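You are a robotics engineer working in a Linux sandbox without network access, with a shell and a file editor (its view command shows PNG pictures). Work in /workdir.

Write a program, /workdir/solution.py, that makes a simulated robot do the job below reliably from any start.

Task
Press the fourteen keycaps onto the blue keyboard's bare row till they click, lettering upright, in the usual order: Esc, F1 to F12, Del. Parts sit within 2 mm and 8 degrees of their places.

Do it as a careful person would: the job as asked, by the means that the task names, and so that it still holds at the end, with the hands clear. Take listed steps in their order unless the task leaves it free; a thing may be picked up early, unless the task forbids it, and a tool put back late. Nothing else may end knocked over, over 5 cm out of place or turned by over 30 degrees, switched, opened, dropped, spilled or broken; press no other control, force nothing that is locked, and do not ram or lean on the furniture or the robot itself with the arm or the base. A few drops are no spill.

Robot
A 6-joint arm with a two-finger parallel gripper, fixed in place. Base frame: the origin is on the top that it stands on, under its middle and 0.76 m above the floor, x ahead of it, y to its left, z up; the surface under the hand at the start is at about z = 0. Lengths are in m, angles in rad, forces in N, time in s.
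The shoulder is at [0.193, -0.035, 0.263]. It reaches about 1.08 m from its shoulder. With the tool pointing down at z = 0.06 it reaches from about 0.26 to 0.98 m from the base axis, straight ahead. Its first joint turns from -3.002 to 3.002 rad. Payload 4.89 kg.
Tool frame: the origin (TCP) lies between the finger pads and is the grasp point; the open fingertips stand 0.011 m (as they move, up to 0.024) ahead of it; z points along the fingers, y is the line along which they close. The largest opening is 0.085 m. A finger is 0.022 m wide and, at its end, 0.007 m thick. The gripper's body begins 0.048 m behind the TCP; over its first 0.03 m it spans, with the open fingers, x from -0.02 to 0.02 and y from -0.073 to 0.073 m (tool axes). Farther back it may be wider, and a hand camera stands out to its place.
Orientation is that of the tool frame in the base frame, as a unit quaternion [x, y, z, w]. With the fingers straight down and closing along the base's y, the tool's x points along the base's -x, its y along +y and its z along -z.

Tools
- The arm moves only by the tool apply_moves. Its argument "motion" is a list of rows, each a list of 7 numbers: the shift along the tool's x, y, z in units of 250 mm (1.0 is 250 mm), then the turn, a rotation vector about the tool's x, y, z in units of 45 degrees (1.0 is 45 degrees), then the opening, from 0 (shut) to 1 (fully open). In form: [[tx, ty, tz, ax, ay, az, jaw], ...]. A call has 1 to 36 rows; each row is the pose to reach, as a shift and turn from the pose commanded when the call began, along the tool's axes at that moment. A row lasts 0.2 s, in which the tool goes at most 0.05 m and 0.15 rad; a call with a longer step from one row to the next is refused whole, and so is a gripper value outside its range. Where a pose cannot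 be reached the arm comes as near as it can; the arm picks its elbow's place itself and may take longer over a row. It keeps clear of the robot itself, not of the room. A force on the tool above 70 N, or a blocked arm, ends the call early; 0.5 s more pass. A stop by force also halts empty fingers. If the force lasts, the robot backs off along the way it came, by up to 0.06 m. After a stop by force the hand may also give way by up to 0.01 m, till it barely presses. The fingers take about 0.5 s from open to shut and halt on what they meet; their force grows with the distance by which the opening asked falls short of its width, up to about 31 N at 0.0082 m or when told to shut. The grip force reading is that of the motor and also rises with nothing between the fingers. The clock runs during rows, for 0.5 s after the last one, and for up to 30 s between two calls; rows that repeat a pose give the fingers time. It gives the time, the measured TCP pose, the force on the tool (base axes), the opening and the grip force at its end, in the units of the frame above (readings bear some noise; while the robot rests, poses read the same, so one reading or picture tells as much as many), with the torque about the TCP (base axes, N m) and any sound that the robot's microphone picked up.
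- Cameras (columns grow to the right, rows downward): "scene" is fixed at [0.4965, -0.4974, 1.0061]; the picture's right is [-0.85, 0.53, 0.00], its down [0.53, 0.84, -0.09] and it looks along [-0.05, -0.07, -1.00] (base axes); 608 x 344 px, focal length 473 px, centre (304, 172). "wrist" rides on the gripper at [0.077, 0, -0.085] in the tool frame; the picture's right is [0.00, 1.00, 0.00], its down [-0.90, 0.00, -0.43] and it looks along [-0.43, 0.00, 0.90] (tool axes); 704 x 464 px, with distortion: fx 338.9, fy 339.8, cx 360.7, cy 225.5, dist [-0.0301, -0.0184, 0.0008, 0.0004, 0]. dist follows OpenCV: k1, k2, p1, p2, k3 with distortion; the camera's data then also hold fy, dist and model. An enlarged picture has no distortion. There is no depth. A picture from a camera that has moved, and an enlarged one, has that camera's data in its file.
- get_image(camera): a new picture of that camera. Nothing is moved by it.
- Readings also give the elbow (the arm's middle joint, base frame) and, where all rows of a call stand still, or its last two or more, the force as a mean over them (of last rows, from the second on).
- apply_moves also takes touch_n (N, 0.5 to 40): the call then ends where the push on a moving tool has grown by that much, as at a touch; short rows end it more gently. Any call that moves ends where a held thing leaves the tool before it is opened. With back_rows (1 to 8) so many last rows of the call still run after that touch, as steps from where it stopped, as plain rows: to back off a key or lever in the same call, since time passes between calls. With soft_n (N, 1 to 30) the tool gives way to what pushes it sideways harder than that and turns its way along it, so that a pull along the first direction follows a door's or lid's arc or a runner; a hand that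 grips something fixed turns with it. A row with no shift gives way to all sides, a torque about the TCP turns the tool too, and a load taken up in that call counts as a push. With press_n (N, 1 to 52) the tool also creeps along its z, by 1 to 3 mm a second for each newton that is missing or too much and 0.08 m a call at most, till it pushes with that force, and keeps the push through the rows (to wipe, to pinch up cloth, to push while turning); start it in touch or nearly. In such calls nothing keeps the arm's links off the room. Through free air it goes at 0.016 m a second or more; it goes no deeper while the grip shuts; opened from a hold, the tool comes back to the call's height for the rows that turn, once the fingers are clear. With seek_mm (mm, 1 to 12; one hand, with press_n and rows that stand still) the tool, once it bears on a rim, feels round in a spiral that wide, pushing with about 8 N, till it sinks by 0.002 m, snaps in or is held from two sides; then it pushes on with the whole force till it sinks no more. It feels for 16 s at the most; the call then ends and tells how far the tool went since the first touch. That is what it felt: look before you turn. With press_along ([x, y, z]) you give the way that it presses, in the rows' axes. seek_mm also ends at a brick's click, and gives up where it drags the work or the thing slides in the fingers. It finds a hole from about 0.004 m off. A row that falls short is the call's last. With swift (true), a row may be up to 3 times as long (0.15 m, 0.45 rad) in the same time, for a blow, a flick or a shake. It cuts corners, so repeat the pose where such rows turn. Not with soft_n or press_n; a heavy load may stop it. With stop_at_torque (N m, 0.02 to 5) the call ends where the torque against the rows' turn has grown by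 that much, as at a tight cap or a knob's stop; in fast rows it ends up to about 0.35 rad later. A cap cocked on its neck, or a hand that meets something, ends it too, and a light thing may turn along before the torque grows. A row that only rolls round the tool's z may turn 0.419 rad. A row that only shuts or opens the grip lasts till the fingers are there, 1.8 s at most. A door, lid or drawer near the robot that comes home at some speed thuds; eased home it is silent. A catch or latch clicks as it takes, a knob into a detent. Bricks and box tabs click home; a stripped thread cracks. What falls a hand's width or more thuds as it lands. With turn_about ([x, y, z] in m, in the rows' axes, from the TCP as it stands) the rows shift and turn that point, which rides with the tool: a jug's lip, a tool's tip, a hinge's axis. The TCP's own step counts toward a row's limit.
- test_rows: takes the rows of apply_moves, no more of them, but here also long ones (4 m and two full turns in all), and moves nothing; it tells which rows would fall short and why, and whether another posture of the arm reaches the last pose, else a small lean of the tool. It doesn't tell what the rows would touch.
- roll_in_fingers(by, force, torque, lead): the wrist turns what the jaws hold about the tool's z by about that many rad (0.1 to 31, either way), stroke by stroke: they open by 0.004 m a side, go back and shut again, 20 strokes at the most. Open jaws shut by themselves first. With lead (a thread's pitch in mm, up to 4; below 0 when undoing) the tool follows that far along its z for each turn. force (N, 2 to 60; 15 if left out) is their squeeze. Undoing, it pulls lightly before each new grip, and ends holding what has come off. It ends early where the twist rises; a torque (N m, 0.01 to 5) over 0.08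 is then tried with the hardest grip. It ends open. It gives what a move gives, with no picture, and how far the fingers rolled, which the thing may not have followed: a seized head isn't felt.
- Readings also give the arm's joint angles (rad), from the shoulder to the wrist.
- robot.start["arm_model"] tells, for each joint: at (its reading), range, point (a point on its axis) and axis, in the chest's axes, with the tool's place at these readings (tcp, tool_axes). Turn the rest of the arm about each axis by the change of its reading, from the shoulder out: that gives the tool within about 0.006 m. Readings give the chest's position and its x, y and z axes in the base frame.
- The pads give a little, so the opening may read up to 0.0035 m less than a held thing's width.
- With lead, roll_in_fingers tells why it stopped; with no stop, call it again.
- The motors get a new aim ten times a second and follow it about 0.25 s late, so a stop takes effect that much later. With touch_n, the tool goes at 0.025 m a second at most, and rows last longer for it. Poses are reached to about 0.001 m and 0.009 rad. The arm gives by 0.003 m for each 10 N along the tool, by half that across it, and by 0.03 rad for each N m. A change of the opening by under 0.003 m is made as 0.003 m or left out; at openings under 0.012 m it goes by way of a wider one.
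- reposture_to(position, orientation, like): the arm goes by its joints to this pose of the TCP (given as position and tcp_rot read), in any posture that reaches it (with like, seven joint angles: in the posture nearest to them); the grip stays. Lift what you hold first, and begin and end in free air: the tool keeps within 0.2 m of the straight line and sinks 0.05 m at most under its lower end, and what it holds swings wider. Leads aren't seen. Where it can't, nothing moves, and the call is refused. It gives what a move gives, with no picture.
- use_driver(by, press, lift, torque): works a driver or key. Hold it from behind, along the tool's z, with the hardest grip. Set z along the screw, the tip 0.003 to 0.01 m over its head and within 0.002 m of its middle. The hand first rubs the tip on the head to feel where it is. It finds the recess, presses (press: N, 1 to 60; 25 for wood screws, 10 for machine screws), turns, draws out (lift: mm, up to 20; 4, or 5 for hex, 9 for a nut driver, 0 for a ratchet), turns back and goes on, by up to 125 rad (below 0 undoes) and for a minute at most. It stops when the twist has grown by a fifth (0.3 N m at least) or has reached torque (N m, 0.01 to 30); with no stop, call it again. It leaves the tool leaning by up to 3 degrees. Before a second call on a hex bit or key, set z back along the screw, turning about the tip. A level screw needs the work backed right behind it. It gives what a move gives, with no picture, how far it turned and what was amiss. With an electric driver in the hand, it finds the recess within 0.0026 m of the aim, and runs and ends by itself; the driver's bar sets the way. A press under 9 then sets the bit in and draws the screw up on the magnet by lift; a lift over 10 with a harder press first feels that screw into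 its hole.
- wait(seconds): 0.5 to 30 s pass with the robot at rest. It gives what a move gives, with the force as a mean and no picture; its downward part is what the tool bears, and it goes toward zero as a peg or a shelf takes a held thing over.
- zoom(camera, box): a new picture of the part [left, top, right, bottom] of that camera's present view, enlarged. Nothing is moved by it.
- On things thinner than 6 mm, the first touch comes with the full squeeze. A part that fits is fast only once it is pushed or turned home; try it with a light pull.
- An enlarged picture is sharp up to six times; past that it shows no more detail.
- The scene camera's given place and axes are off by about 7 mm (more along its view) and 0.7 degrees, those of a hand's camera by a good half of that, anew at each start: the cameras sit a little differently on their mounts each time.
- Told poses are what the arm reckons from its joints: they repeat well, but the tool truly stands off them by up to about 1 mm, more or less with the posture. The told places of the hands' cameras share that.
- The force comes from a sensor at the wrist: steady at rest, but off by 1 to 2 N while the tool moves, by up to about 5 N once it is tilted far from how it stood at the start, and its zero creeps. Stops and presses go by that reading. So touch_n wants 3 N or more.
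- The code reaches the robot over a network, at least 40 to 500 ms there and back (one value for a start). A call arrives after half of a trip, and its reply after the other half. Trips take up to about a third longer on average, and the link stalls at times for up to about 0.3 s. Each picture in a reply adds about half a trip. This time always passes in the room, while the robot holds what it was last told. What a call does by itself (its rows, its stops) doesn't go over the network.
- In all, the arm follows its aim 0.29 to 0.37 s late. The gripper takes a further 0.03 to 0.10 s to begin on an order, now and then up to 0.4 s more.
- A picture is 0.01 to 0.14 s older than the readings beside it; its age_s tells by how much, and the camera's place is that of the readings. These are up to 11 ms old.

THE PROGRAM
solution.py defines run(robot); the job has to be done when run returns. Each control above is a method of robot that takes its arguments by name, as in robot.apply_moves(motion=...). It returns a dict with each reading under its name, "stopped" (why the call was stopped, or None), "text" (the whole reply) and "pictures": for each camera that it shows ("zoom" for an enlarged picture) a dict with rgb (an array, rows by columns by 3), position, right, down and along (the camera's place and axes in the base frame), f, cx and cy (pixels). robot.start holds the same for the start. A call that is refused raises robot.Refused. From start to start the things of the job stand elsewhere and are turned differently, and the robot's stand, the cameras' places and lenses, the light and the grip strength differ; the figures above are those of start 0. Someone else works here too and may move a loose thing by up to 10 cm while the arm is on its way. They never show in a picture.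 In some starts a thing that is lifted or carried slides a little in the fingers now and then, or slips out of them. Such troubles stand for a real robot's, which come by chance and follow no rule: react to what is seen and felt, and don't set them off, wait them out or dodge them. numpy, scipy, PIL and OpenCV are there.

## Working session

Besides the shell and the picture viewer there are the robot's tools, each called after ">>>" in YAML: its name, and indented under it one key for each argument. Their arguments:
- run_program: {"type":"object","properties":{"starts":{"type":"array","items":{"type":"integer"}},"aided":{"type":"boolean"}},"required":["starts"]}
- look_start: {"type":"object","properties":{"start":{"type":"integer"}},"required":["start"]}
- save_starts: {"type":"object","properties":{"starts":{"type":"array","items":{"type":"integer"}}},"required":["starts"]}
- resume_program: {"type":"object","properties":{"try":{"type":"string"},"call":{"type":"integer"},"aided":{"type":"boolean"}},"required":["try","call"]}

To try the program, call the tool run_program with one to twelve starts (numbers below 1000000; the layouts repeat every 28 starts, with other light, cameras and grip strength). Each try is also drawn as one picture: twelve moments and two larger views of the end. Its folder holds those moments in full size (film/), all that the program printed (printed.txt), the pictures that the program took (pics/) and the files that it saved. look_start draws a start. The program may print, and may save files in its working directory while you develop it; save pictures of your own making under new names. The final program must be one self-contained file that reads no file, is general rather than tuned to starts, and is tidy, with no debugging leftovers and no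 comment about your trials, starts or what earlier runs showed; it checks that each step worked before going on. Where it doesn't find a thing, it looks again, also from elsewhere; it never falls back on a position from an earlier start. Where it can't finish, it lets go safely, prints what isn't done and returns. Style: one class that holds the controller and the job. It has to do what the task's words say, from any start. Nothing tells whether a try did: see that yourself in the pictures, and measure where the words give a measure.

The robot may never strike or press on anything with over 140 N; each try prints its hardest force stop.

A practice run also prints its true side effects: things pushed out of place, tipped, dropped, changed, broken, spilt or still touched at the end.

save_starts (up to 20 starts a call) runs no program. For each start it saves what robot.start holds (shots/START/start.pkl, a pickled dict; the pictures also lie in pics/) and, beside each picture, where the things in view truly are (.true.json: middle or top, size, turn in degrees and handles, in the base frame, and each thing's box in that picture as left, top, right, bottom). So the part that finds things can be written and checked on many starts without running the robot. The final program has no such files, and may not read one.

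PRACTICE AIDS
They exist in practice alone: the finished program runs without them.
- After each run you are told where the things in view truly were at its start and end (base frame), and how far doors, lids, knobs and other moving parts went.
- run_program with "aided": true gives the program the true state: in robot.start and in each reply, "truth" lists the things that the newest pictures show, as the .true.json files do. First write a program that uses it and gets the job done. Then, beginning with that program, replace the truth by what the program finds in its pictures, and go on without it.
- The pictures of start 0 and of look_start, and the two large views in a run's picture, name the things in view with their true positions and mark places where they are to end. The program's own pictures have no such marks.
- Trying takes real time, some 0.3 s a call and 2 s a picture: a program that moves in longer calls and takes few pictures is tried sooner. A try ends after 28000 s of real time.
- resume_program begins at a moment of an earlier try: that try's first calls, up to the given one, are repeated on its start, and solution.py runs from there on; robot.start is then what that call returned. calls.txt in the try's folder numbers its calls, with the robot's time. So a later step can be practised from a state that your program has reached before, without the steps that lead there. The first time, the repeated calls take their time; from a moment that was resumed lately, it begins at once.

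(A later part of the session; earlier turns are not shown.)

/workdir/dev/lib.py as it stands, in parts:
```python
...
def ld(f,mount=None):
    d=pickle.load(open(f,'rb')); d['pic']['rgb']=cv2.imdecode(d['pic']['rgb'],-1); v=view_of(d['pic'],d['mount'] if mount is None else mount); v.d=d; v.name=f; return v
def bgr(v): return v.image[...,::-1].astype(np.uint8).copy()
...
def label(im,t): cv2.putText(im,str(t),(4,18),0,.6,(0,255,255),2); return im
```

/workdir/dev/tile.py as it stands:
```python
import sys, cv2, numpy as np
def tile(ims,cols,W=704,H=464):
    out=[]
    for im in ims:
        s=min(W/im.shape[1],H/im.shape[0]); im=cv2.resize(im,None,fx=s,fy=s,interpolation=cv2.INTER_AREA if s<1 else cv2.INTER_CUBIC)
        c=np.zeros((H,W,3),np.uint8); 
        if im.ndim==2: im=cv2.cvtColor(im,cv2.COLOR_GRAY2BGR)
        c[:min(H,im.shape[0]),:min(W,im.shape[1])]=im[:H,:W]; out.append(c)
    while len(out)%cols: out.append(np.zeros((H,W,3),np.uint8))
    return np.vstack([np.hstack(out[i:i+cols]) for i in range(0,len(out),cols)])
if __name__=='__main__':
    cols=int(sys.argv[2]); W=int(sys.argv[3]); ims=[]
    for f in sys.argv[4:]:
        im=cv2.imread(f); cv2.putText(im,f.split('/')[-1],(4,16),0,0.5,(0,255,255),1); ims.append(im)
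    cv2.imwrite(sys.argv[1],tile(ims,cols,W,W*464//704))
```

```bash
cd /workdir; cat src/b_vision.py
```

```text
# ---------------------------------------------------------------------------------- pictures

def view_of(picture, mount=np.eye(4)):
    """A picture with its camera, whose told pose is corrected by `mount`."""
    axes = Rotation.from_matrix(np.column_stack([picture[key] for key in ('right', 'down', 'along')]))
    told = pose(picture['position'], axes.as_rotvec())
    lens = np.array([[picture['f'], 0, picture['cx'] - 0.5],
                     [0, picture.get('fy', picture['f']), picture['cy'] - 0.5], [0, 0, 1]])
    return SimpleNamespace(image=np.asarray(picture['rgb'], np.float32), told=told, pose=told @ mount,
                           lens=lens, distortion=np.array(picture.get('dist', np.zeros(5)), float))


def project(view, points):
    local = apply(inv(view.pose), points)
    x, y = np.moveaxis(local[..., :2] / np.maximum(local[..., 2:], 1e-3), -1, 0)
    k1, k2, p1, p2, k3 = view.distortion
    square = np.minimum(x * x + y * y, 2.0)
    gain = 1 + square * (k1 + square * (k2 + square * k3))
    bent = np.stack([x * gain + 2 * p1 * x * y + p2 * (square + 2 * x * x),
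                     y * gain + 2 * p2 * x * y + p1 * (square + 2 * y * y)], -1)
    return bent * view.lens.diagonal()[:2] + view.lens[:2, 2]


def on_level(view, pixels, level):
    """Where the lines of sight through these pixels meet a level plane."""
    if len(pixels) == 0:
        return np.zeros((0, 3))
    flat = cv2.undistortPoints(np.array(pixels, float)[:, None], view.lens, view.distortion)[:, 0]
    rays = np.c_[flat, np.ones(len(flat))] @ view.pose[:3, :3].T
    return place_of(view.pose) + rays * (level - view.pose[2, 3]) / np.minimum(rays[:, 2:], -1e-3)


def sample(view, image, points):
    """The values of an image of this view at a lattice of points; zero outside the picture."""
    pixels = project(view, points).astype(np.float32)
    values = cv2.remap(np.asarray(image, np.float32), pixels.reshape(-1, *pixels.shape[-2:]), None, cv2.INTER_LINEAR)
    return values.reshape(pixels.shape[:-1] + image.shape[2:])


def pixels_per_metre(view, point):
    return view.lens[0, 0] / max(apply(inv(view.pose), [point])[0, 2], 0.05)


def channels(view, blur=0.8):
    return np.moveaxis(cv2.GaussianBlur(view.image, (0, 0), blur) + 4, -1, 0)


def blobs(view, mask, level, least, most):
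    """The pixel centres of the mask's patches that lie whole in the picture and have such areas (m2)."""
    _, _, stats, centres = cv2.connectedComponentsWithStats(mask.astype(np.uint8))
    whole = (stats[:, :2] > 0).all(1) & (stats[:, :2] + stats[:, 2:4] < mask.shape[::-1]).all(1)
    whole &= stats[:, 4] > 8
    areas = stats[whole, 4] / [pixels_per_metre(view, p) ** 2 for p in on_level(view, centres[whole], level)]
    return centres[whole][(areas > least) & (areas < most)]


def warmth_of(view):
    """How far each pixel tends to red rather than blue, and how bright it is."""
    red, green, blue = channels(view)
    return np.log(red / blue), green


def largest_part(mask):
    parts, _ = ndimage.label(ndimage.binary_opening(mask, iterations=2))
    return parts == 1 + np.bincount(parts.ravel(), minlength=2)[1:].argmax()


def find_desk(view):
    """The wooden desk in a picture of the room, or None.

    It stands lengthwise between a light wall and a dark bench. Gives a frame with y from the wall
    toward the bench and x toward the open end, and the box that the desk fills in that frame.
    """
    red, green, blue = channels(view)
    warmth, _ = warmth_of(view)
    brown = (red > 1.06 * green) & (red < 1.6 * green) & (red > 45)
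    wood = largest_part(brown & (warmth > np.median(warmth) + 0.25))
    if wood.sum() < 3000:
        return None
    grey = np.median(warmth[~wood])
    wood = largest_part(brown & (warmth > grey + 0.65 * (np.median(warmth[wood]) - grey)))
    outline = np.argwhere(wood & ~ndimage.binary_erosion(wood))[:, ::-1]
    inner = ((outline > 2) & (outline < np.array(wood.shape[::-1]) - 3)).all(1)
    rim, outward = on_level(view, outline, 0), ring(720)
    depth = outward @ rim.T
    extent = np.quantile(depth, 0.98, axis=1)
    on_side = np.exp(-((depth - extent[:, None]) / 0.006) ** 2) * inner
    length = on_side.sum(1)
    wall = np.argmax(np.sqrt(length * np.roll(length, 360)) / (extent + np.roll(extent, 360)) ** 2)
    if length[wall] < 25:
        return None
    lightness = (sample(view, green, rim + 0.025 * outward[:, None]) * on_side).sum(1) / (length + 1)
    wall = max(wall, wall - 360, key=lambda side: lightness[side])
    wall, front, bench = (wall + np.array([0, 180, 360])) % 720
    return spin(front * np.pi / 360), np.array([extent[front] - DESK_LENGTH, extent[front], -extent[wall], extent[bench]])


def find_keyboard(view, around, reach):
    """The row's rough pose by the keyboard's blue frame and band, searched round a point, or None."""
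    red, green, blue = channels(view)
    cell, size = 0.004, 111
    points = around + lattice(2 * int(reach / cell) + size, cell)
    seen = sample(view, (blue > 1.15 * green) & (blue > 1.35 * red), points - UP * (ROW_HEIGHT - CASE_HEIGHT))
    best, found = 0.2, None
    for turned in spin(np.radians(np.arange(0, 360, 3))):
        local = apply(inv(turned), lattice(size, cell))
        case = within(local, CASE) & ~within(local, KEYS)
        rest = within(local, CASE, 0.02) & ~case
        scores = cv2.matchTemplate(seen, (case / case.sum() - rest / rest.sum()).astype(np.float32), cv2.TM_CCORR)
        _, score, _, (column, line) = cv2.minMaxLoc(scores)
        if score > best:
            best, found = score, pose(points[line + size // 2, column + size // 2]) @ turned
    return found


def find_stems(view, level):
    """The pixels of the red stems of bare switches."""
    red, green, blue = channels(view, 0.6)
    redness = np.minimum(red - green, red - 2 * green + blue) / (red + 15)
    return blobs(view, ndimage.binary_fill_holes(redness > 0.22), level, 20e-6, 110e-6)


def match_stems(view, row, bare):
    """Pairs the stems in view with the bare seats of a row that is known roughly, or but for a half turn.

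    Gives the row that fits them best, the seats' numbers and the stems' pixels.
    """
    pixels = find_stems(view, row[2, 3])
    pixels = pixels[(pixels[:, 1] < FINGER_LINE) | (abs(pixels[:, 0] - view.lens[0, 2]) > 130)]
    best, pairs = 0.5, (row, np.zeros(0, int), np.zeros((0, 2)))
    halves = (row, row @ pose((0, CASE[2] + CASE[3], 0)) @ spin(np.pi))
    for half, rise, angle in itertools.product(halves, np.linspace(-0.012, 0.012, 5), np.linspace(-0.08, 0.08, 9)):
        trial = half @ spin(angle)
        local = apply(inv(trial), on_level(view, pixels, row[2, 3] + rise))
        offsets = (local[:, 0] + 1j * local[:, 1])[:, None] - SEATS[bare]
        for shift in offsets[(abs(offsets.real) < 0.025) & (abs(offsets.imag) < 0.045)]:
            misses = abs(offsets - shift)
            score = np.maximum(1 - (misses.min(0) / 0.005) ** 2, 0).sum() - 10 * abs(shift) - abs(angle)
            if score > best:
                hit = misses.min(0) < 0.004
                best = score
                pairs = trial @ pose((shift.real, shift.imag, 0)), np.array(bare)[hit], pixels[misses.argmin(0)[hit]]
    return pairs


def ink_of(view, point):
    """How much darker than their surroundings the thin strokes in a picture are."""
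    scale = pixels_per_metre(view, point)
    green = cv2.GaussianBlur(view.image[..., 1], (0, 0), max(0.7, 0.0001 * scale)) + 4
    brush = cv2.getStructuringElement(cv2.MORPH_ELLIPSE, (2 * round(0.0013 * scale) + 1,) * 2)
    return 1 - green / cv2.morphologyEx(green, cv2.MORPH_CLOSE, brush)


def standard(patches, blur):
    patches = ndimage.gaussian_filter(patches, blur, axes=(-2, -1)).reshape(*patches.shape[:-2], -1)
    patches = patches - patches.mean(-1, keepdims=True)
    return patches / np.maximum(patches.std(-1, keepdims=True), 0.05)


def align_lettering(view, ink, cap, number, slack):
    """Refines a cap's pose by its lettering; `slack` is how far it may tilt about its x and y."""
    nudge = np.array([1e-4, 1e-4, 4e-4, 0.02, 0.02, 0.02])
    trials = pose(*np.split(np.vstack([np.zeros(6), np.diag(nudge)]), 2, axis=1))
    firmness = (nudge / [0.02, 0.02, 0.01, *slack, 1.0]) ** 2
    top, grid = cap @ pose(UP * CAP_HEIGHT), lattice(44, LETTER_CELL).reshape(-1, 3)
    moved = np.zeros(6)
    for blur in (2.0, 2.0, 2.0, 1.3, 1.3, 1.3, 0.8, 0.8, 0.8, 0.8):
        wanted = standard(LETTERS[number], blur)
        seen = standard(sample(view, ink, apply(top @ trials, grid).reshape(-1, 44, 44, 3)), blur)
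        slope = seen[1:] - seen[0]
        step = np.linalg.solve(0.1 * slope @ slope.T + np.diag(firmness),
                               0.1 * slope @ (wanted - seen[0]) - firmness * moved)
        step /= max(1, abs(step).max() / 10)
        moved += step
        top = top @ pose(*np.split(step * nudge, 2))
    return SimpleNamespace(number=number, pose=top @ pose(-UP * CAP_HEIGHT), score=(wanted * seen[0]).mean())


def read_cap(view, guess, slack=(0.002, 0.002), turns=36):
    """The best reading of a cap that lies near `guess` and about as tilted: number, pose and score."""
    ink = ink_of(view, place_of(guess))
    small = [cv2.GaussianBlur(cv2.resize(letters, (22, 22), interpolation=cv2.INTER_AREA), (0, 0), 0.7)
             for letters in LETTERS]
    grid = lattice(112, LETTER_CELL)
    peaks = []
    for frame in guess @ spin(np.arange(turns) * 2 * np.pi / turns):
        patch = sample(view, ink, apply(frame, grid + UP * CAP_HEIGHT))
        patch = cv2.GaussianBlur(cv2.resize(patch, (56, 56), interpolation=cv2.INTER_AREA), (0, 0), 0.7)
        patch[::2, ::2] += 0.05
        for number, letters in enumerate(small):
            _, score, _, (column, line) = cv2.minMaxLoc(cv2.matchTemplate(patch, letters, cv2.TM_CCOEFF_NORMED))
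            peaks.append((score, number, frame, 2 * LETTER_CELL * np.array([column - 17, 17 - line, 0])))
    _, number, frame, offset = max(peaks, key=lambda peak: peak[0])
    first = align_lettering(view, ink, frame @ pose(offset), number, slack)
    seen = standard(sample(view, ink, apply(first.pose, lattice(44, LETTER_CELL) + UP * CAP_HEIGHT)), 0.8)
    rivals = np.argsort(standard(LETTERS, 0.8) @ seen)[-4:]
    readings = [align_lettering(view, ink, frame @ pose(offset), rival, slack) for rival in rivals if rival != number]
    return max([first] + readings, key=lambda reading: reading.score)
```

```bash
cd /workdir; sed -n 1,330p src/c_job.py
```

```text
# ---------------------------------------------------------------------------------- the job

class KeycapFitter:
    """Moves the arm, keeps what is known of the desk and fits the caps one by one.

    A step that goes wrong raises RuntimeError; `fit` then gets the hand clear and starts over.
    """

    def __init__(self, robot):
        self.robot = robot
        self.clicked = False
        self.note(robot.start)
        self.aim = self.tool                    # the pose that the arm was last told
        self.opening = OPEN
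        self.eye = inv(self.tool) @ view_of(robot.start['pictures']['wrist']).told
        self.mount = np.eye(4)                  # how the wrist camera sits off its told pose
        self.tones = None                       # warmth of grey and of wood, brightness of wood
        self.desk = self.bounds = self.rough_bounds = self.row = self.middle = None
        self.level = 0.0                        # of the desk's top
        self.wood = np.zeros((round(2 * MAP_HALF / MAP_CELL),) * 2, np.float32)   # votes for bare wood
        self.relief = None
        self.loose = {}                         # poses of the loose caps, by number
        self.strays = []                        # places of cap-like things that couldn't be read
        self.held = None                        # pose of the held cap in the tool's frame
        self.seated = set()

    # ------------------------------------------------------------------ moving

    def note(self, reply):
        self.tool = pose(reply['position'], Rotation.from_quat(reply['tcp_rot']).as_rotvec())
        self.force = np.array(reply.get('mean force', reply['force']))
        self.width = reply['grip_width']
        self.clicked |= any(word in str(reply.get('heard')) for word in ('snap', 'click'))

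    def move(self, poses, **options):
        """One call through these poses; tells whether it was stopped."""
        steps = inv(self.aim) @ np.array(poses)
        rows = np.c_[place_of(steps) / 0.25, turn_of(steps) / (np.pi / 4),
                     np.full(len(steps), self.opening / FULL_OPENING)]
        reply = self.robot.apply_moves(motion=rows.tolist(), **options)
        self.note(reply)
        self.aim = self.tool if reply['stopped'] else poses[-1]
        return bool(reply['stopped'])

    def line_to(self, goal, step, start=None):
        start = self.aim if start is None else start
        distance, angle = gap(start, goal)
        count = int(max(distance / step, angle / 0.08)) + 1
        return list(between(start, goal, np.arange(1, count + 1) / count))

    def set_opening(self, opening):
        self.opening = opening
        self.move([self.aim] * 3)

    def settle(self):
        """In free air the arm stands near what it was told, which keeps that from drifting."""
        self.aim = self.tool if gap(self.aim, self.tool)[0] > 0.003 else between(self.aim, self.tool, 0.5)

    def rise(self, height):
        self.move(self.line_to(lifted(self.tool, height), 0.015) + [lifted(self.tool, height)])
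        self.settle()

    def feel_down(self, goal, slow):
        """Comes down on `goal`, slowly for the last stretch, and tells whether it touched something."""
        above = lifted(goal, max(self.aim[2, 3] - goal[2, 3] - 0.012, slow))
        near = lifted(goal, slow)
        poses = self.line_to(above, 0.02) + self.line_to(near, 0.02, above) + self.line_to(goal, 0.0012, near)
        return self.move(poses, touch_n=TOUCH)

    def travel(self, goal):
        """Goes to a pose in free air, by a way that is clear."""
        for _ in range(3):
            poses = self.route(goal) + [goal]
            for first in range(0, len(poses), 20):
                if self.move(poses[first:first + 20]):
                    raise RuntimeError('a move was stopped')
            distance, angle = gap(self.tool, goal)
            self.settle()
            if distance < 0.004 and angle < 0.03:
                return
        raise RuntimeError('the arm does not get to its goal')

    # ------------------------------------------------------------------ keeping clear

    def cell_of(self, points):
        cells = np.stack([MAP_HALF - points[..., 1], MAP_HALF + points[..., 0]]) / MAP_CELL
        return tuple(np.clip(cells.astype(int), 0, len(self.wood) - 1))

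    def update_relief(self, without=None):
        """Maps how high things stand over the desk, leaving out one cap."""
        def stamp(frame, box, height):
            lines, columns = self.cell_of(apply(frame, [(box[x], box[y], 0) for x, y in ((0, 2), (1, 2), (1, 3), (0, 3))]))
            cv2.fillConvexPoly(self.relief, np.c_[columns, lines].astype(np.int32), height)

        self.relief = np.where(self.wood < 0, np.float32(TRAY_RIM), np.float32(0))
        first, last, wall, bench = self.bounds
        stamp(self.desk, (last, last + 0.3, wall, bench), -0.001)
        for inset, height in BENCH_STEPS:
            stamp(self.desk, (first - 0.05, last + 0.05, bench + inset, bench + 0.25), height)
        for along in np.arange(first - 0.4, last + 0.4, 0.1):
            stamp(self.desk, (along, along + 0.1, wall - 0.3, wall), 2.0)
        square = np.array([-0.5, 0.5, -0.5, 0.5])
        stamp(self.row, CASE, CASE_HEIGHT)
        for number in range(len(SEATS)):
            stamp(self.seat(number), square * 0.013, ROW_HEIGHT + (CAP_HEIGHT if number in self.seated else 0.003))
        stamp(self.row, KEYS, KEYS_HEIGHT)
        for number, cap in self.loose.items():
            if number != without:
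                stamp(cap, square * CAP_FOOT, cap[2, 3] + CAP_HEIGHT - self.level)

    def height_over(self, points, least=-1.0):
        return points[..., 2] - self.level - np.maximum(self.relief[self.cell_of(points)], least)

    def can_stand(self, tools, margin=0.008):
        """Whether the arm reaches these poses with its wrist and the hand's body clear of things."""
        _, arm, possible = arm_for(tools)
        middles = np.concatenate([apply(tools[possible], HAND_BALLS[:, :3]), arm[possible]], -2)
        radii = np.r_[HAND_BALLS[:, 3], ARM_RADII] + margin
        x, y, z = np.moveaxis(apply(inv(self.desk), middles), -1, 0)
        back, _, wall, bench = self.bounds
        shelf = np.maximum([x - back - SHELF_DEPTH, bench + 0.02 - y, self.level + SHELF_HEIGHT - z], 0)
        room = np.min([x - back - 0.01, y - wall, norm(shelf, axis=0) - 0.01], 0) - radii
        low = len(HAND_BALLS) + 4
        shell = radii[:low, None, None] * np.vstack([ring(10), unit(ring(6) - UP), -UP])
        heights = self.height_over(middles[:, :low, None] + shell, TRAY_RIM)
        possible[possible] = (room > 0).all(-1) & (heights > 0).all((-2, -1))
        return possible

    def finger_room(self, tools, opening):
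        return self.height_over(apply(tools, finger_points(opening))).min(-1)

    def effort(self, tools):
        """What it costs to get to these poses and to work there with the arm stretched."""
        angles = arm_for(tools)[0]
        turning = norm(angles - arm_for(self.aim)[0], axis=-1)
        return 0.1 * turning + 3 * np.maximum(0.55 - angles[..., 2], 0)

    def leg(self, start, goal):
        """The poses of a clear way between two poses, straight if it can be, or None."""
        shares = np.linspace(0, 1, 241)[:, None]
        ends = np.array([start, goal])
        first, last = arm_for(ends)[0]
        line = place_of(start) + shares * (place_of(goal) - place_of(start))
        inner = np.minimum(shares, 1 - shares)[:, 0]
        room = min(0.008, self.finger_room(ends, OPEN).min() - 0.001)
        judged = slice(None) if self.can_stand(ends, 0.002).all() else inner > 0.1
        for arch, axes in itertools.product((0, 0.015, 0.05, 0.12), (slice(0, 3), slice(2, 3))):
            poses = tool_for(first + shares * (last - first))
            poses[:, axes, 3] = line[:, axes]
            poses[:, 2, 3] += arch * np.minimum(6 * inner, 1)
            turning = abs(np.diff(arm_for(poses)[0], axis=0)).max(1)
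            if (turning.max() < 0.15 and self.can_stand(poses[judged], 0.002).all()
                    and self.finger_room(poses, OPEN).min() > room):
                distance, angle = gap(poses[:-1], poses[1:])
                rows = np.r_[0, np.cumsum(np.max([distance / 0.03, angle / 0.095, turning / 0.15], 0))]
                marks = np.linspace(0, rows[-1], int(rows[-1]) + 2)[1:-1]
                return list(poses[np.searchsorted(rows, marks)]) + [goal]
        return None

    def route(self, goal):
        direct = self.leg(self.aim, goal)
        if direct:
            return direct
        stops = np.concatenate([self.viewpoints(self.middle, distance) for distance in (0.25, 0.35, 0.45)])
        detour = self.effort(stops) + 0.1 * norm(arm_for(stops)[0] - arm_for(goal)[0], axis=-1)
        for stop in stops[np.argsort(detour)[:60:2]]:
            there = self.leg(self.aim, stop)
            onward = there and self.leg(stop, goal)
            if onward:
                return there + onward
        raise RuntimeError('there is no clear way')

    def viewpoints(self, target, distance, slant=0.75):
        """Poses from which the wrist camera sees a point from above, clear of the fingers."""
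        leans = pose(turn=np.vstack([0 * UP, 0.3 * ring(8), 0.6 * ring(10)]))
        tools = (leans[:, None] @ spin(np.arange(16) * np.pi / 8) @ spin(np.pi, (0, 1, 0))).reshape(-1, 4, 4)
        sight = self.eye[:3, :3] @ unit(np.array([0, -0.15, 1]))
        tools[:, :3, 3] = target - tools[:, :3, :3] @ (place_of(self.eye) + distance * sight)
        tools = tools[tools[:, 2, :3] @ sight < -np.cos(slant)]
        return tools[self.can_stand(tools, 0.04) & (self.finger_room(tools, FULL_OPENING) > 0.02)]

    def look_at(self, target, distance=0.27):
        """Takes a picture of a point from a handy side."""
        for slant in (0.65, 0.85, 1.05):
            tools = np.concatenate([self.viewpoints(target, distance * share, slant) for share in (1, 1.2)])
            if len(tools):
                rays = target - place_of(tools @ self.eye)
                cost = self.effort(tools) + 0.8 * (1 + unit(rays)[:, 2]) + 2 * norm(rays, axis=1)
                self.travel(tools[cost.argmin()])
                return self.picture()
        return None

    # ------------------------------------------------------------------ finding things

    def picture(self):
        return view_of(self.robot.get_image(camera='wrist')['pictures']['wrist'], self.mount)

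    def close_up(self, view, point):
        """An enlarged picture round a point that `view`, the present one, shows."""
        size = np.array([118, 92])
        corner = np.clip(project(view, [point])[0] - size / 2, 0, np.array(view.image.shape[1::-1]) - size)
        box = [int(value) for value in (*corner, *(corner + size))]
        return view_of(self.robot.zoom(camera='wrist', box=box)['pictures']['zoom'], self.mount)

    def seat(self, number):
        return self.row @ pose((SEATS[number], 0, 0))

    def bare(self):
        return [number for number in range(len(SEATS)) if number not in self.seated]

    def find_work(self):
        """Finds the desk and the keyboard roughly; if they are hidden, the arm draws back."""
        for _ in range(4):
            view = view_of(self.robot.get_image(camera='scene')['pictures']['scene'])
            found = find_desk(view)
            if found:
                self.desk, self.rough_bounds = found
                centre = apply(self.desk, [(*self.rough_bounds.reshape(2, 2).mean(1), ROW_HEIGHT)])[0]
                self.row = find_keyboard(view, centre, 0.45)
            if self.row is not None:
                self.middle = apply(self.row, [(0, (CASE[2] + CASE[3]) / 2, -ROW_HEIGHT)])[0]
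                self.bounds = self.rough_bounds.copy()
                self.update_relief()
                return
            back = tool_for(arm_for(self.aim)[0] + (0, -0.15, 0, -0.15, 0, 0))
            self.move(self.line_to(back, 0.03))
        raise RuntimeError('the keyboard was not found')

    def find_row(self):
        """Looks the keyboard up and gives the view, the numbers of the bare seats in it and their pixels."""
        for offset in np.vstack([0 * UP, 0.12 * ring(4)]):
            view = self.look_at(self.middle + offset, 0.3)
            row = view and find_keyboard(view, self.middle + UP * ROW_HEIGHT, 0.16)
            if row is not None:
                row, numbers, pixels = match_stems(view, row, self.bare())
                if len(numbers) > 0.7 * len(self.bare()):
                    self.row = row
                    return view, numbers, pixels
        raise RuntimeError('the bare row was not found')

    def fit_row(self, sightings, calibrate):
        """Fits the row's pose to the stems as seen, and with `calibrate` the camera's mount as well."""
        def poses_of(values):
            return self.mount @ pose(values[:3], values[3:6]), self.row @ pose(values[6:9], values[9] * UP)

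        def misses(values):
            mount, row = poses_of(values)
            parts = [values / slack]
            for view, numbers, pixels in sightings:
                view.pose = view.told @ mount
                stems = apply(row, np.outer(SEATS[numbers], (1, 0, 0)))
                parts.append((project(view, stems) - pixels).ravel() / 0.6)
            return np.concatenate(parts)

        free = 1 if calibrate else 1e-3
        slack = np.r_[free * np.array([0.006] * 3 + [0.015] * 3), 0.05, 0.05, free * 0.05, 0.05]
        self.mount, self.row = poses_of(least_squares(misses, np.zeros(10), x_scale=slack, loss='soft_l1').x)
        self.level = self.row[2, 3] - ROW_HEIGHT
        self.middle = apply(self.row, [(0, (CASE[2] + CASE[3]) / 2, -ROW_HEIGHT)])[0]
        self.update_relief()

    def calibrate(self):
        """Views the bare row from five sides, which tells both its pose and how the camera sits."""
        sightings, used = [self.find_row()], [self.tool]
        self.fit_row(sightings, calibrate=True)
        for _ in range(7):
            tools = np.concatenate([self.viewpoints(place_of(self.row), distance, 0.62) for distance in (0.22, 0.27)])
            if len(sightings) == 5 or len(tools) == 0:
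                break
            lean = np.min([norm((tools @ self.eye - other @ self.eye)[:, :3, 2], axis=1) for other in used], 0)
            turn = np.min([gap(other, tools)[1] for other in used], 0)
            self.travel(tools[np.argmax(lean + 0.4 * turn - 0.5 * self.effort(tools))])
            used.append(self.tool)
            view = self.picture()
            _, numbers, pixels = match_stems(view, self.row, self.bare())
            if len(numbers) >= 10:
                sightings.append((view, numbers, pixels))
                self.fit_row(sightings, calibrate=True)
        if len(sightings) < 3:
            raise RuntimeError('the camera could not be calibrated')
        views = [view for view, _, _ in sightings]
        self.learn_tones(views)
        for view in views:
            self.map_desk(view)

    def learn_tones(self, views):
        """Learns what the grey keys and the wood round the keyboard look like in this light."""
        points = lattice(100, 0.005)
        keys, around = within(points, KEYS, -0.005), within(points, CASE, 0.08) & ~within(points, CASE, 0.02)
        tones = np.array([sample(view, np.dstack(warmth_of(view)), apply(self.row, points)) for view in views])
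        keys, around = (tones[:, part][tones[:, part, 1] > 0] for part in (keys, around))
        grey = np.median(keys[:, 0])
        wood = around[around[:, 0] > (grey + np.quantile(around[:, 0], 0.85)) / 2]
        self.tones = (grey, *np.median(wood, 0))

    def woodiness(self, view):
        """Per pixel: 0 for grey things and 1 for wood, and the brightness against that of wood."""
        warmth, brightness = warmth_of(view)
        grey, wood, wood_brightness = self.tones
        return (warmth - grey) / (wood - grey), brightness / wood_brightness

    def map_desk(self, view):
        """Notes where a picture shows bare wood or something grey, and trims the desk's sides to that."""
        woodiness, _ = self.woodiness(view)
        votes = (woodiness > 0.68) * 1.5 - (woodiness < 0.17)
        votes[FINGER_LINE:] = 0
        points = lattice(len(self.wood), MAP_CELL)
        lines, columns = self.cell_of(place_of(view.pose) + [(-0.4, 0.4, 0), (0.4, -0.4, 0)])
        window = slice(*lines), slice(*columns)
        self.wood[window] += sample(view, votes, points[window] + self.level * UP)
        wood = points[ndimage.binary_opening(self.wood > 0, iterations=2)][::7]
        wood = wood[within(apply(inv(self.desk), wood), self.rough_bounds, 0.05)]
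        if len(wood):
            extent = np.quantile(apply(inv(self.desk), wood)[:, :2], [0.001, 0.999], axis=0).T.ravel()
            self.bounds = np.where(abs(extent - self.rough_bounds) < 0.05, extent, self.rough_bounds)
            self.bounds[0] = self.bounds[1] - DESK_LENGTH
        self.update_relief()

    def cap_places(self, view):
        """Where a picture shows something of a cap's colour and size on the desk."""
        woodiness, brightness = self.woodiness(view)
        cream = (woodiness > 0.08) & (woodiness < 0.62) & (brightness > 0.75)
        cream = ndimage.binary_opening(ndimage.binary_fill_holes(ndimage.binary_closing(cream)), iterations=2)
        level = self.level + 0.008
        places = on_level(view, blobs(view, cream, level, 90e-6, 900e-6), level)
        near = norm(places - place_of(view.pose), axis=1) < 0.45
        return places[near & within(apply(inv(self.desk), places), self.bounds, 0.01)]

    def read(self, view, place):
        """Reads the loose cap whose middle lies near a place, level or tilted; None if there is none."""
```

```bash
cd /workdir; sed -n 330,600p src/c_job.py; cat dev/hook.py; cat dev/lib.py; cat dev/show.py; cat dev/t5.py; cat dev/only_survey.py; cat dev/ed.py; cat dev/build.py
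```

```text
        """Reads the loose cap whose middle lies near a place, level or tilted; None if there is none."""
        close = self.close_up(view, place)
        foot = pose(place - UP * CAP_HEIGHT / 2)
        reading = read_cap(close, foot)
        if reading.score < SURE:
            tilts = pose(turn=np.vstack([0 * UP, 0.45 * ring(6)]))
            tilted = max((read_cap(close, foot @ tilt, slack=(0.5, 0.5)) for tilt in tilts), key=lambda one: one.score)
            reading = tilted if tilted.score > reading.score + 0.01 else reading
        return reading if reading.score > LEGIBLE else None

    def register(self, reading):
        """Files a reading of a loose cap, in place of any other cap that was thought to lie there."""
        self.loose = {number: cap for number, cap in self.loose.items() if gap(cap, reading.pose)[0] > 0.012}
        if reading.number not in self.seated:
            self.loose[reading.number] = reading.pose

    def survey(self, wanted, near):
        """Looks the desk over, outward from a point, till the wanted caps are found."""
        spots = apply(self.desk, lattice(65, 0.04).reshape(-1, 3) + self.level * UP)
        spots = spots[within(apply(inv(self.desk), spots), self.bounds, -0.01)]
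        spots = spots[np.argsort(norm(spots - near, axis=1))]
        self.strays, done = [], [place_of(self.seat(number)) for number in self.seated]
        while len(spots) and not wanted <= set(self.loose):
            target, spots = spots[0], spots[1:]
            view = self.look_at(target)
            if view is None:
                continue
            self.map_desk(view)
            for place in self.cap_places(view):
                if all(norm((place - other)[:2]) > 0.014 for other in done):
                    reading = self.read(view, place)
                    if reading:
                        self.register(reading)
                        done.append(place_of(reading.pose))
                    else:
                        self.strays.append(place)
            self.update_relief()
            shown = within(project(view, spots), (40, view.image.shape[1] - 40, 40, FINGER_LINE - 20))
            spots = spots[~(shown & (norm(spots - place_of(view.pose), axis=1) < 0.42))]

    # ------------------------------------------------------------------ handling a cap

    def seating_cost(self, number, held):
        """What it costs to seat a cap that is held so: infinite unless the fingers fit across the row."""
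        tools = self.seat(number) @ inv(held)
        fits = (abs(held[..., 1, 1]) > 0.97) & (abs(tip_height(held) - GRIP_HEIGHT - 0.0005) < 0.003)
        for poses in (tools, self.sighting_pose(tools, held)):
            fits[fits] = self.can_stand(poses[fits], 0.003)
        return np.where(fits, 3 * np.maximum(0.55 - arm_for(tools)[0][:, 2], 0), np.inf)

    def sighting_pose(self, tools, held):
        """Over a seat, drawn back so that the camera sees the stem past the held cap."""
        ray = unit(place_of(held) - place_of(self.eye))
        past = np.einsum('...ij,...j->...i', tools[..., :3, :3], np.cross((0, 1, 0), ray))
        back = unit(past * (-1, -1, 0))
        height = 0.027
        shift = np.maximum(0.017 + height * past[..., 2:], 0) / np.maximum(norm(past[..., :2], axis=-1, keepdims=True), 0.5)
        return pose(height * UP + shift * back) @ tools

    def choose_grip(self, number, failed):
        """The best grip on a loose cap; one that can go straight to the seat is preferred."""
        self.update_relief(without=number)
        grips = grips_on(self.loose[number])
        cost = grips.cost + self.effort(grips.tool) + np.minimum(self.seating_cost(number, grips.held), 3.5)
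        for opening in np.unique(grips.opening):
            these = grips.opening == opening
            blocked = np.maximum(0.0005 - self.finger_room(grips.tool[these], opening + 0.002), 0)
            cost[these] += np.where(blocked > 0, 4 + 300 * np.minimum(blocked, 0.1), 0)
        for tool in failed:
            cost += 5 * (gap(tool, grips.tool)[0] < 0.04) * (abs(grips.tool[:, :3, 1] @ tool[:3, 1]) > 0.98)
        cost[~(self.can_stand(grips.tool, 0.005) & self.can_stand(lifted(grips.tool, HOVER), 0.005))] = np.inf
        best = cost.argmin()
        if cost[best] > 30:
            raise RuntimeError('there is no room or reach to grip it')
        return SimpleNamespace(tool=grips.tool[best], held=grips.held[best], opening=grips.opening[best])

    def pick(self, number, failed):
        """Takes a loose cap, after a fresh look at it from just above."""
        looked = False
        for _ in range(5):
            grip = self.choose_grip(number, failed)
            self.opening = grip.opening
            distance, angle = gap(self.aim, lifted(grip.tool, HOVER))
            if looked and distance < 0.012 and angle < 0.2:
                break
            self.travel(lifted(grip.tool, HOVER))
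            middle = apply(self.loose.pop(number), [UP * CAP_HEIGHT / 2])[0]
            reading = self.read(self.picture(), middle)
            if reading:
                self.register(reading)
            if number not in self.loose:
                raise RuntimeError('it no longer lies where it was seen')
            looked = True
        failed.append(grip.tool)
        if self.feel_down(grip.tool, 0.007) and self.tool[2, 3] > grip.tool[2, 3] + 0.004:
            raise RuntimeError('the fingers met something on the way down')
        self.set_opening(0.0)
        if not self.gripping():
            raise RuntimeError('the fingers did not shut on it')
        failed.pop()
        self.held = grip.held
        del self.loose[number]
        self.rise(HOVER)
        self.measure_held(number, self.picture())

    def gripping(self):
        return 0.012 < self.width < 0.021

    def measure_held(self, number, view):
        """Checks that the cap is in the fingers and sees how it sits there now."""
        if not self.gripping():
            raise RuntimeError('it slipped out of the fingers')
        cap = self.tool @ self.held
        close = self.close_up(view, apply(cap, [UP * CAP_HEIGHT])[0])
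        slack = np.where(abs(self.held[1, :2]) > 0.7, 0.1, 0.02)
        reading = read_cap(close, cap, slack, turns=1)
        if reading.number != number or reading.score < LEGIBLE:
            raise RuntimeError('it cannot be read in the fingers')
        self.held = inv(self.tool) @ reading.pose

    def set_down(self, number):
        """Sets the held cap on a free spot, turned so that it can be taken for seating from there."""
        self.update_relief()
        window = round(0.066 / MAP_CELL)
        ground = np.where(self.wood == 0, np.float32(1), self.relief)
        brush = np.ones((window, window), np.uint8)
        even = (cv2.dilate(ground, brush) == cv2.erode(ground, brush)) & (ground >= 0) & (ground < 0.01)
        spots = lattice(101, 0.025).reshape(-1, 3)
        spots = spots[even[self.cell_of(spots)] & (abs(norm(spots - SHOULDER * (1, 1, 0), axis=1) - 0.6) < 0.27)]
        spots[:, 2] = self.level + np.minimum(self.relief[self.cell_of(spots)], TRAY_FLOOR)
        way = norm(spots - place_of(self.tool), axis=1) + norm(spots - place_of(self.seat(number)), axis=1)
        caps = (pose(spots[np.argsort(way)[:120:3]])[:, None] @ spin(np.arange(16) * np.pi / 8)).reshape(-1, 4, 4)
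        helds = grips_on(np.eye(4))
        onward = helds.cost + self.seating_cost(number, helds.held)
        tools = caps @ inv(self.held)
        cost = np.full(len(caps), 20.0)
        for index in np.argsort(onward)[:4]:
            again = caps @ helds.tool[index]
            fine = self.can_stand(again)
            cost[fine] = np.minimum(cost, onward[index] + self.effort(again))[fine]
        cost += self.effort(tools) + 2 * norm(place_of(caps) - place_of(self.tool), axis=1)
        cost[~(self.can_stand(tools, 0.004) & self.can_stand(lifted(tools, HOVER), 0.004))] = np.inf
        if not np.isfinite(cost).any():
            raise RuntimeError('there is no free spot to set it down')
        tool = tools[cost.argmin()]
        self.travel(lifted(tool, HOVER))
        self.let_down(number, tool)

    def let_down(self, number, tool):
        """Lowers the held cap till it stands, and lets go of it."""
        self.feel_down(lifted(tool, -0.004), 0.009)
        if self.gripping():
            self.loose[number] = self.tool @ self.held
        self.held = None
        self.set_opening(OPEN)
        self.rise(HOVER)

    def locate_seat(self, number, view):
        """The seat's pose by its stem as it shows now, or None if the keyboard is not where it was."""
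        level = self.row[2, 3]
        stems = apply(inv(self.row), on_level(view, find_stems(view, level), level))
        offsets = stems[:, None, :2] - np.outer(SEATS, (1, 0))
        mine = norm(offsets[:, number], axis=1)
        if not len(stems) or mine.min() > 0.005:
            return None
        if (within(stems, CASE) & (norm(offsets[:, self.bare()], axis=2).min(1) > 0.007)).sum() > 1:
            return None
        return self.seat(number) @ pose((*offsets[mine.argmin(), number], 0))

    def press(self, goal):
        """Lowers the hand to `goal` and pushes in small steps till the cap clicks or clearly cannot."""
        idle = self.force
        self.clicked = False
        self.feel_down(lifted(goal, -0.002), 0.0085)
        for _ in range(30):
            load = self.force - idle
            on_stem = load[2] > 12 and self.tool[2, 3] > goal[2, 3] + 0.0033
            if self.clicked or on_stem or load[2] > HARDEST_PUSH or self.tool[2, 3] < goal[2, 3] - 0.005:
                break
            self.move([pose((*(0.0001 * load[:2]), -0.0016)) @ self.aim] * 2)
        self.move(self.line_to(self.tool, 0.01) + [self.tool])

    def insert(self, number):
        """Presses the held cap onto its switch; False if it is not held in a way that allows that."""
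        for _ in range(5):
            if not np.isfinite(self.seating_cost(number, self.held[None])[0]):
                return False
            self.travel(self.sighting_pose(self.seat(number) @ inv(self.held), self.held))
            view = self.picture()
            self.measure_held(number, view)
            seat = self.locate_seat(number, view)
            if seat is None:
                self.fit_row([self.find_row()], calibrate=False)
            elif np.isfinite(self.seating_cost(number, self.held[None])[0]):
                self.press(seat @ inv(self.held))
                if self.clicked:
                    self.held = None
                    self.set_opening(RELEASE)
                    self.rise(0.03)
                    return True
                self.rise(0.03)
        raise RuntimeError('it does not click onto its switch')

    def sits_right(self, number, view):
        """Whether a picture shows this cap on its own seat, upright and level."""
        seat = self.seat(number)
        reading = read_cap(self.close_up(view, place_of(seat) + UP * CAP_HEIGHT), seat, turns=4)
        distance, angle = gap(seat, reading.pose)
        return reading.number == number and reading.score > LEGIBLE and distance < 0.005 and angle < 0.14

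    def recover(self, number):
        """Gets the hand clear after a mishap, with any cap in it set down."""
        if self.held is None or not self.gripping():
            self.held = None
            self.set_opening(OPEN)
        self.rise(np.clip(HOVER - self.finger_room(self.tool, OPEN), 0.005, HOVER))
        if self.held is not None:
            self.set_down(number)

    def fit(self, number):
        """Fits one cap, with as many fresh starts as its mishaps call for."""
        failed, near = [], self.middle
        for _ in range(8):
            try:
                self.survey({number}, near)
                if number not in self.loose:
                    print(f'{LABELS[number]}: not found')
                    return
                near = place_of(self.loose[number])
                self.pick(number, failed)
                if not self.insert(number):
                    self.set_down(number)
                    continue
                self.seated.add(number)
                self.update_relief()
                if not self.sits_right(number, self.picture()):
                    print(f'{LABELS[number]}: does not look right')
                return
            except RuntimeError as trouble:
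                print(f'{LABELS[number]}: {trouble}')
                if self.held is not None:
                    near = place_of(self.tool)
                self.recover(number)

    def run(self):
        try:
            self.find_work()
            self.calibrate()
            self.survey(set(range(len(LABELS))), self.middle + 0.2 * self.desk[:3, 0])
            for number in range(len(LABELS)):
                self.fit(number)
        except (RuntimeError, self.robot.Refused) as trouble:
            print(f'Stopped: {trouble}')
        self.rise(0.08)
        missing = [LABELS[number] for number in self.bare()]
        print('Not fitted: ' + ', '.join(missing) if missing else 'All fourteen caps clicked into place.')


def run(robot):
    KeycapFitter(robot).run()
# ---- development hook (not part of the final program)
import pickle, time as _t, sys as _sys, traceback as _tb, functools as _ft
np.set_printoptions(precision=2, suppress=True, linewidth=200)
_LOG = open('log.txt', 'w')
def _log(*a): print(*a, file=_LOG, flush=True)
class _Proxy:
    def __init__(s, r):
        s._r = r; s.start = r.start; s.Refused = r.Refused; s.n = 0; s.truth = r.start.get('truth'); s.t = 0; s.job = None
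        if s.truth: pickle.dump(s.truth, open('truth.pkl', 'wb'))
    def __getattr__(s, name):
        def call(**k):
            rep = getattr(s._r, name)(**k); s.n += 1
            who = [f.name for f in _tb.extract_stack()[:-1] if f.name not in ('wrap', 'run', '<module>', 'move', 'call')][-3:]
            if rep.get('truth') is not None: s.truth = rep['truth']
            if rep.get('pictures'):
                p = list(rep['pictures'].values())[0]; j = s.job
                pickle.dump(dict(pic={**p, 'rgb': cv2.imencode('.png', np.asarray(p['rgb']))[1]}, truth=rep.get('truth'), who=who, mount=j.mount, tones=j.tones, row=j.row, tool=j.tool, held=j.held, bounds=j.bounds, desk=j.desk), open(f'v{s.n:04d}_{name[:4]}.pkl', 'wb'))
                _log(f'#{s.n}', name, '/'.join(who))
            else:
                s.t = rep.get('time', s.t)
                _log(f'#{s.n} t{s.t:.0f}', '/'.join(who), len(k.get('motion', [])), np.array(rep['position']) * 1e3, 'F', rep.get('mean force', rep['force']), 'w', rep['grip_width'], rep['grip_force'], rep.get('heard') or '', (rep['stopped'] or '')[:110])
            return rep
        return call
def _mm(T): return f'{place_of(T)*1e3} {np.degrees(turn_of(T))}'
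def _true_caps(j): return [(t, pose([*t['centre'][:2], t['foot_top_z'][0]]) @ spin(np.radians(t['yaw']))) for t in (j.robot.truth or []) if t['name'] == 'keycap']
def _err(j, T):
    c = _true_caps(j)
    if not c: return ''
    t, P = min(c, key=lambda x: gap(x[1], T)[0])
    return f"ERR {(place_of(T)-place_of(P))*1e3} {np.degrees(turn_of(inv(P)@T))} tilt {t['tilt']}"
def _after(name):
    def deco(f):
        old = getattr(KeycapFitter, name)
        def wrap(s, *a, **k):
            r = old(s, *a, **k); f(s, r, *a, **k); return r
        setattr(KeycapFitter, name, wrap)
    return deco
@_after('read')
def _(s, r, view, place, *a, **k): _log('  read', place * 1e3, r and f'{LABELS[r.number]} {r.score:.3f} {_mm(r.pose)} {_err(s, r.pose)}')
@_after('measure_held')
def _(s, r, n, *a, **k):
    g = _G[0]; _log('  held', LABELS[n], f'{_last[0].score:.3f}', 'vs plan', _mm(inv(g.held) @ s.held), 'tip', round(tip_height(s.held) * 1e3, 1), _err(s, s.tool @ s.held))
_G = [None]; _last = [None]; _rc = read_cap
def read_cap(*a, **k): _last[0] = _rc(*a, **k); return _last[0]
@_after('choose_grip')
def _(s, g, n, *a, **k):
    _G[0] = g; _log('  grip', LABELS[n], 'lean', round(np.degrees(np.arcsin(g.tool[2, 0]))), 'open', round(g.opening * 1e3), 'direct', s.seating_cost(n, g.held[None]), 'room', round(float(s.finger_room(g.tool, g.opening)) * 1e3, 1), 'q', arm_for(g.tool)[0])
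@_after('locate_seat')
def _(s, r, n, *a, **k): _log('  seat', LABELS[n], None if r is None else _mm(inv(s.seat(n)) @ r))
@_after('press')
def _(s, r, goal, *a, **k): _log('  pressed', s.clicked, (place_of(s.tool) - place_of(goal)) * 1e3)
@_after('sits_right')
def _(s, r, n, *a, **k): _log('  sits', LABELS[n], r, f'{_last[0].score:.3f}', _mm(inv(s.seat(n)) @ _last[0].pose))
@_after('fit_row')
def _(s, r, sg, **k):
    kb = [t for t in (s.robot.truth or []) if 'keyboard' in t['name']]
    e = kb and _mm(inv(pose([*kb[0]['centre'][:2], kb[0]['foot_top_z'][0] + ROW_HEIGHT]) @ spin(np.radians(kb[0]['yaw'])) @ pose((0, .053, 0))) @ s.row)
    _log('  row', [len(x[1]) for x in sg], 'mount', _mm(s.mount), 'level', round(s.level * 1e3, 1), 'ERR', e)
@_after('survey')
def _(s, r, w, *a, **k):
    if len(w) > 1: _log('  survey', sorted(s.loose), 'strays', len(s.strays), 'tones', np.array(s.tones), 'bounds', s.bounds * 1e3, s.rough_bounds * 1e3)
_print = print
def print(*a, **k):
    if 'file' not in k: _log('!!', *a)
    _print(*a, **k)
def run(robot):
    p = _Proxy(robot); j = KeycapFitter(p); p.job = j; t0 = _t.process_time()
    try: j.run()
    finally:
        if j.relief is not None:
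            cv2.imwrite('relief.png', np.dstack([np.clip(j.relief * 6000 + 20, 0, 255), (j.wood > 0) * 120, (j.wood < 0) * 80]).astype(np.uint8))
        print('calls', p.n, 'time', p.t, 'cpu', round(_t.process_time() - t0))
import sys,pickle,json,time,glob,os; sys.path.insert(0,'/workdir/dev')
from sol import *
from tile import tile
np.set_printoptions(precision=2,suppress=True,linewidth=190)
def ld(f,mount=None):
    d=pickle.load(open(f,'rb')); d['pic']['rgb']=cv2.imdecode(d['pic']['rgb'],-1); v=view_of(d['pic'],d['mount'] if mount is None else mount); v.d=d; v.name=f; return v
def bgr(v): return v.image[...,::-1].astype(np.uint8).copy()
def run_dir(n): return glob.glob(f'/workdir/runs/{int(n):03d}_*')[0]
def pic(n,c,**k): return ld(glob.glob(run_dir(n)+f'/v{int(c):04d}_*')[0],**k)
def mm(T): return f'{place_of(T)*1e3} {np.degrees(turn_of(T))}'
def label(im,t): cv2.putText(im,str(t),(4,18),0,.6,(0,255,255),2); return im
from lib import *
n=sys.argv[1]; cols=int(sys.argv[2]); W=int(sys.argv[3])
cv2.imwrite('/workdir/tmp/a.png',tile([label(bgr(pic(n,c)),c) for c in sys.argv[4:]],cols,W,W*464//704))
from lib import *
ims=[]
for s in sys.argv[2:]:
    fs=[f for f in sorted(glob.glob(f'/workdir/runs/{int(sys.argv[1]):03d}_start{s}/v*get_.pkl'))][6:7]
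    for f in fs:
        v=ld(f); w,b=warmth_of(v); g,wd,br=v.d['tones']; W=(w-g)/(wd-g); B=b/br
        ims+=[label(bgr(v),s),cv2.applyColorMap(np.clip((W+.25)/1.5*255,0,255).astype(np.uint8),cv2.COLORMAP_TURBO),cv2.applyColorMap(np.clip(B/2.2*255,0,255).astype(np.uint8),cv2.COLORMAP_TURBO)]
cv2.imwrite('/workdir/tmp/a.png',tile([i[:300] for i in ims],3,640,273))
KeycapFitter.fit = lambda s, n: None
def sub(f,*pairs):
    p='/workdir/src/'+f; s=open(p).read()
    for a,b in zip(pairs[::2],pairs[1::2]):
        assert s.count(a)==1,(s.count(a),a); s=s.replace(a,b)
    open(p,'w').write(s)
def block(f,start,end,new):
    p='/workdir/src/'+f; s=open(p).read(); a=s.index(start); b=s.index(end,a+1) if end else len(s)
    open(p,'w').write(s[:a]+new+s[b:])
import sys,os
R='/workdir/'
parts=[p for p in ('a_head.py','b_vision.py','c_job.py') if os.path.exists(R+'src/'+p)]
s=''.join(open(R+'src/'+p).read() for p in parts).replace('@LETTERS@',open(R+'tmp/letters.txt').read())
open(R+'dev/sol.py','w').write(s)
for h in sys.argv[1:]: s+='\n'+open(R+'dev/'+h).read()
if len(parts)==3: open(R+'solution.py','w').write(s)
```

```bash
cd /workdir; for s in 12 22; do head -30 runs/015_start$s/log.txt | cut -c1-220; done; cat > dev/t6.py <<'E'
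from lib import *
ims=[]
for s in (12,22):
    fs=sorted(glob.glob(f'/workdir/runs/015_start{s}/v*get_.pkl'))[:4]
    ims+=[label(bgr(ld(f)),f[-14:]) for f in fs]
cv2.imwrite('/workdir/tmp/a.png',tile(ims,4,480,316))
E
cd dev; python3 t6.py
```

```text
#1 get_image _run_module_as_main/_run_code/find_work
#2 t5 find_row/look_at/travel 17 [ 864.8 -201.6  196.7] F [-0.7, -0.5, -0.2] w 0.0268 0.0  
#3 get_image find_row/look_at/picture
#4 t8 find_row/look_at/travel 4 [ 942.4 -219.2  195.7] F [-0.8, -0.7, 0.1] w 0.0268 0.1  
#5 get_image find_row/look_at/picture
  row [10] mount [-0.09  0.11 -0.27] [-0.   -0.2  -0.04] level -23.0 ERR [ 2.98  0.83 -3.03] [  -0.     -0.   -179.86]
#6 t14 _run_code/calibrate/travel 20 [ 885.5 -254.6  152.8] F [-0.1, 0.0, -0.1] w 0.0268 0.0  
#7 t17 _run_code/calibrate/travel 14 [ 848.6 -278.1  125.4] F [-0.3, 0.4, -0.2] w 0.0268 0.1  
#8 get_image _run_code/calibrate/picture
  row [10, 14] mount [-2.29 -1.98 -1.24] [-0.25 -0.48  0.25] level -23.0 ERR [ 0.38  1.5  -2.99] [  0.     0.   179.83]
#9 t23 _run_code/calibrate/travel 19 [ 843.8 -338.5  122.5] F [-0.3, 0.0, -0.3] w 0.0268 0.1  
#10 get_image _run_code/calibrate/picture
#11 t28 _run_code/calibrate/travel 20 [ 849.  -288.3  149. ] F [0.2, 0.1, -0.5] w 0.0268 0.1  
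#12 t32 _run_code/calibrate/travel 15 [ 852.8 -252.5  167.4] F [-0.4, -0.6, -0.4] w 0.0268 0.0  
#13 get_image _run_code/calibrate/picture
  row [10, 14, 10] mount [-2.96 -1.35 -3.15] [-0.45 -0.23 -0.09] level -20.8 ERR [ 0.58  1.32 -0.77] [  -0.     -0.   -179.74]
#14 t38 _run_code/calibrate/travel 20 [ 817.  -292.5  169.2] F [-0.1, -0.1, -0.3] w 0.0268 0.0  
#15 t40 _run_code/calibrate/travel 7 [ 805.  -304.7  170. ] F [-0.4, -0.4, -0.3] w 0.0268 0.1  
#16 get_image _run_code/calibrate/picture
  row [10, 14, 10, 12] mount [-2.98 -1.29 -3.26] [-0.43 -0.23 -0.04] level -20.7 ERR [ 0.68  1.24 -0.73] [  -0.     -0.   -179.77]
#17 t43 _run_code/calibrate/travel 9 [ 868.7 -278.7  126.6] F [-0.1, 0.7, -0.2] w 0.0268 0.1  
#18 get_image _run_code/calibrate/picture
#19 t49 _run_code/calibrate/travel 20 [ 855.  -252.   167.2] F [0.2, 0.0, -0.6] w 0.0268 0.1  
#20 t50 _run_code/calibrate/travel 2 [ 855.1 -251.   169.4] F [-0.1, 0.3, -0.3] w 0.0268 0.1  
#21 get_image _run_code/calibrate/picture
  row [10, 14, 10, 12, 14] mount [-2.67 -1.2  -3.48] [-0.42 -0.31 -0.04] level -20.7 ERR [ 0.69  1.22 -0.67] [  -0.    -0.  -179.8]
#22 t53 survey/look_at/travel 5 [ 837.8 -165.   153.2] F [-0.1, -0.2, -0.1] w 0.0268 0.1  
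#23 get_image survey/look_at/picture
#24 zoom survey/read/close_up
  read [ 672.21 -131.29  -12.67] None
#1 get_image _run_module_as_main/_run_code/find_work
#2 t4 find_row/look_at/travel 11 [707.6 374.5 202.3] F [-0.5, 0.0, -0.4] w 0.0272 0.0  
#3 get_image find_row/look_at/picture
#4 t7 find_row/look_at/travel 6 [826.9 374.2 202.4] F [-1.2, 0.0, -0.2] w 0.0272 0.1  
#5 get_image find_row/look_at/picture
  row [10] mount [ 0.01  0.06 -0.26] [-0.44  0.12  0.01] level -19.0 ERR [-84.6    3.06   1.  ] [  -0.     -0.   -179.51]
#6 t12 _run_code/calibrate/travel 20 [850.1 350.2 153. ] F [-0.4, 0.5, 0.1] w 0.0272 0.0  
#7 t15 _run_code/calibrate/travel 10 [859.3 339.1 130.9] F [-0.3, 0.3, 0.0] w 0.0272 0.0  
#8 get_image _run_code/calibrate/picture
#9 t20 _run_code/calibrate/travel 14 [831.6 386.3 170.7] F [-0.5, 0.3, -0.6] w 0.0272 0.0  
#10 get_image _run_code/calibrate/picture
  row [10, 10] mount [2.62 0.59 0.61] [-0.6   0.31  0.02] level -19.3 ERR [-87.2   -0.01   0.7 ] [  -0.     -0.   -179.48]
#11 t25 _run_code/calibrate/travel 20 [850.  372.9 147.6] F [-0.8, 0.0, -0.5] w 0.0272 0.0  
#12 t29 _run_code/calibrate/travel 15 [863.3 363.3 131.1] F [-0.3, -0.2, 0.1] w 0.0272 0.1  
#13 get_image _run_code/calibrate/picture
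  row [10, 10, 10] mount [4.22 0.7  1.78] [-0.51 -0.09  0.17] level -20.1 ERR [-87.04   0.33  -0.08] [  -0.     -0.   -179.73]
#14 t33 _run_code/calibrate/travel 15 [776.7 382.5 149.2] F [-0.4, 0.4, -0.8] w 0.0272 0.1  
#15 get_image _run_code/calibrate/picture
#16 t39 _run_code/calibrate/travel 20 [824.4 321.3 166.9] F [-0.5, 0.6, -0.9] w 0.0272 0.0  
#17 t40 _run_code/calibrate/travel 4 [831.2 312.8 169.7] F [-0.6, 0.1, -0.5] w 0.0272 0.1  
#18 get_image _run_code/calibrate/picture
#19 t45 _run_code/calibrate/travel 18 [842.3 346.8 128.1] F [-1.0, 0.2, -0.8] w 0.0272 0.0  
#20 get_image _run_code/calibrate/picture
  row [10, 10, 10, 10] mount [ 5.01 -0.19  2.44] [-0.62 -0.28  0.26] level -20.9 ERR [-86.95   0.5   -0.85] [  -0.     -0.   -179.89]
#21 t51 _run_code/calibrate/travel 19 [823.  283.4 100.3] F [0.0, 0.1, 0.0] w 0.0272 0.1  
#22 get_image _run_code/calibrate/picture
#23 t54 survey/look_at/travel 8 [703.7 411.9 146. ] F [-0.6, 0.3, -0.9] w 0.0272 0.0  
#24 get_image survey/look_at/picture
#25 zoom survey/read/close_up
  read [810.26 531.61 -12.85] None
```

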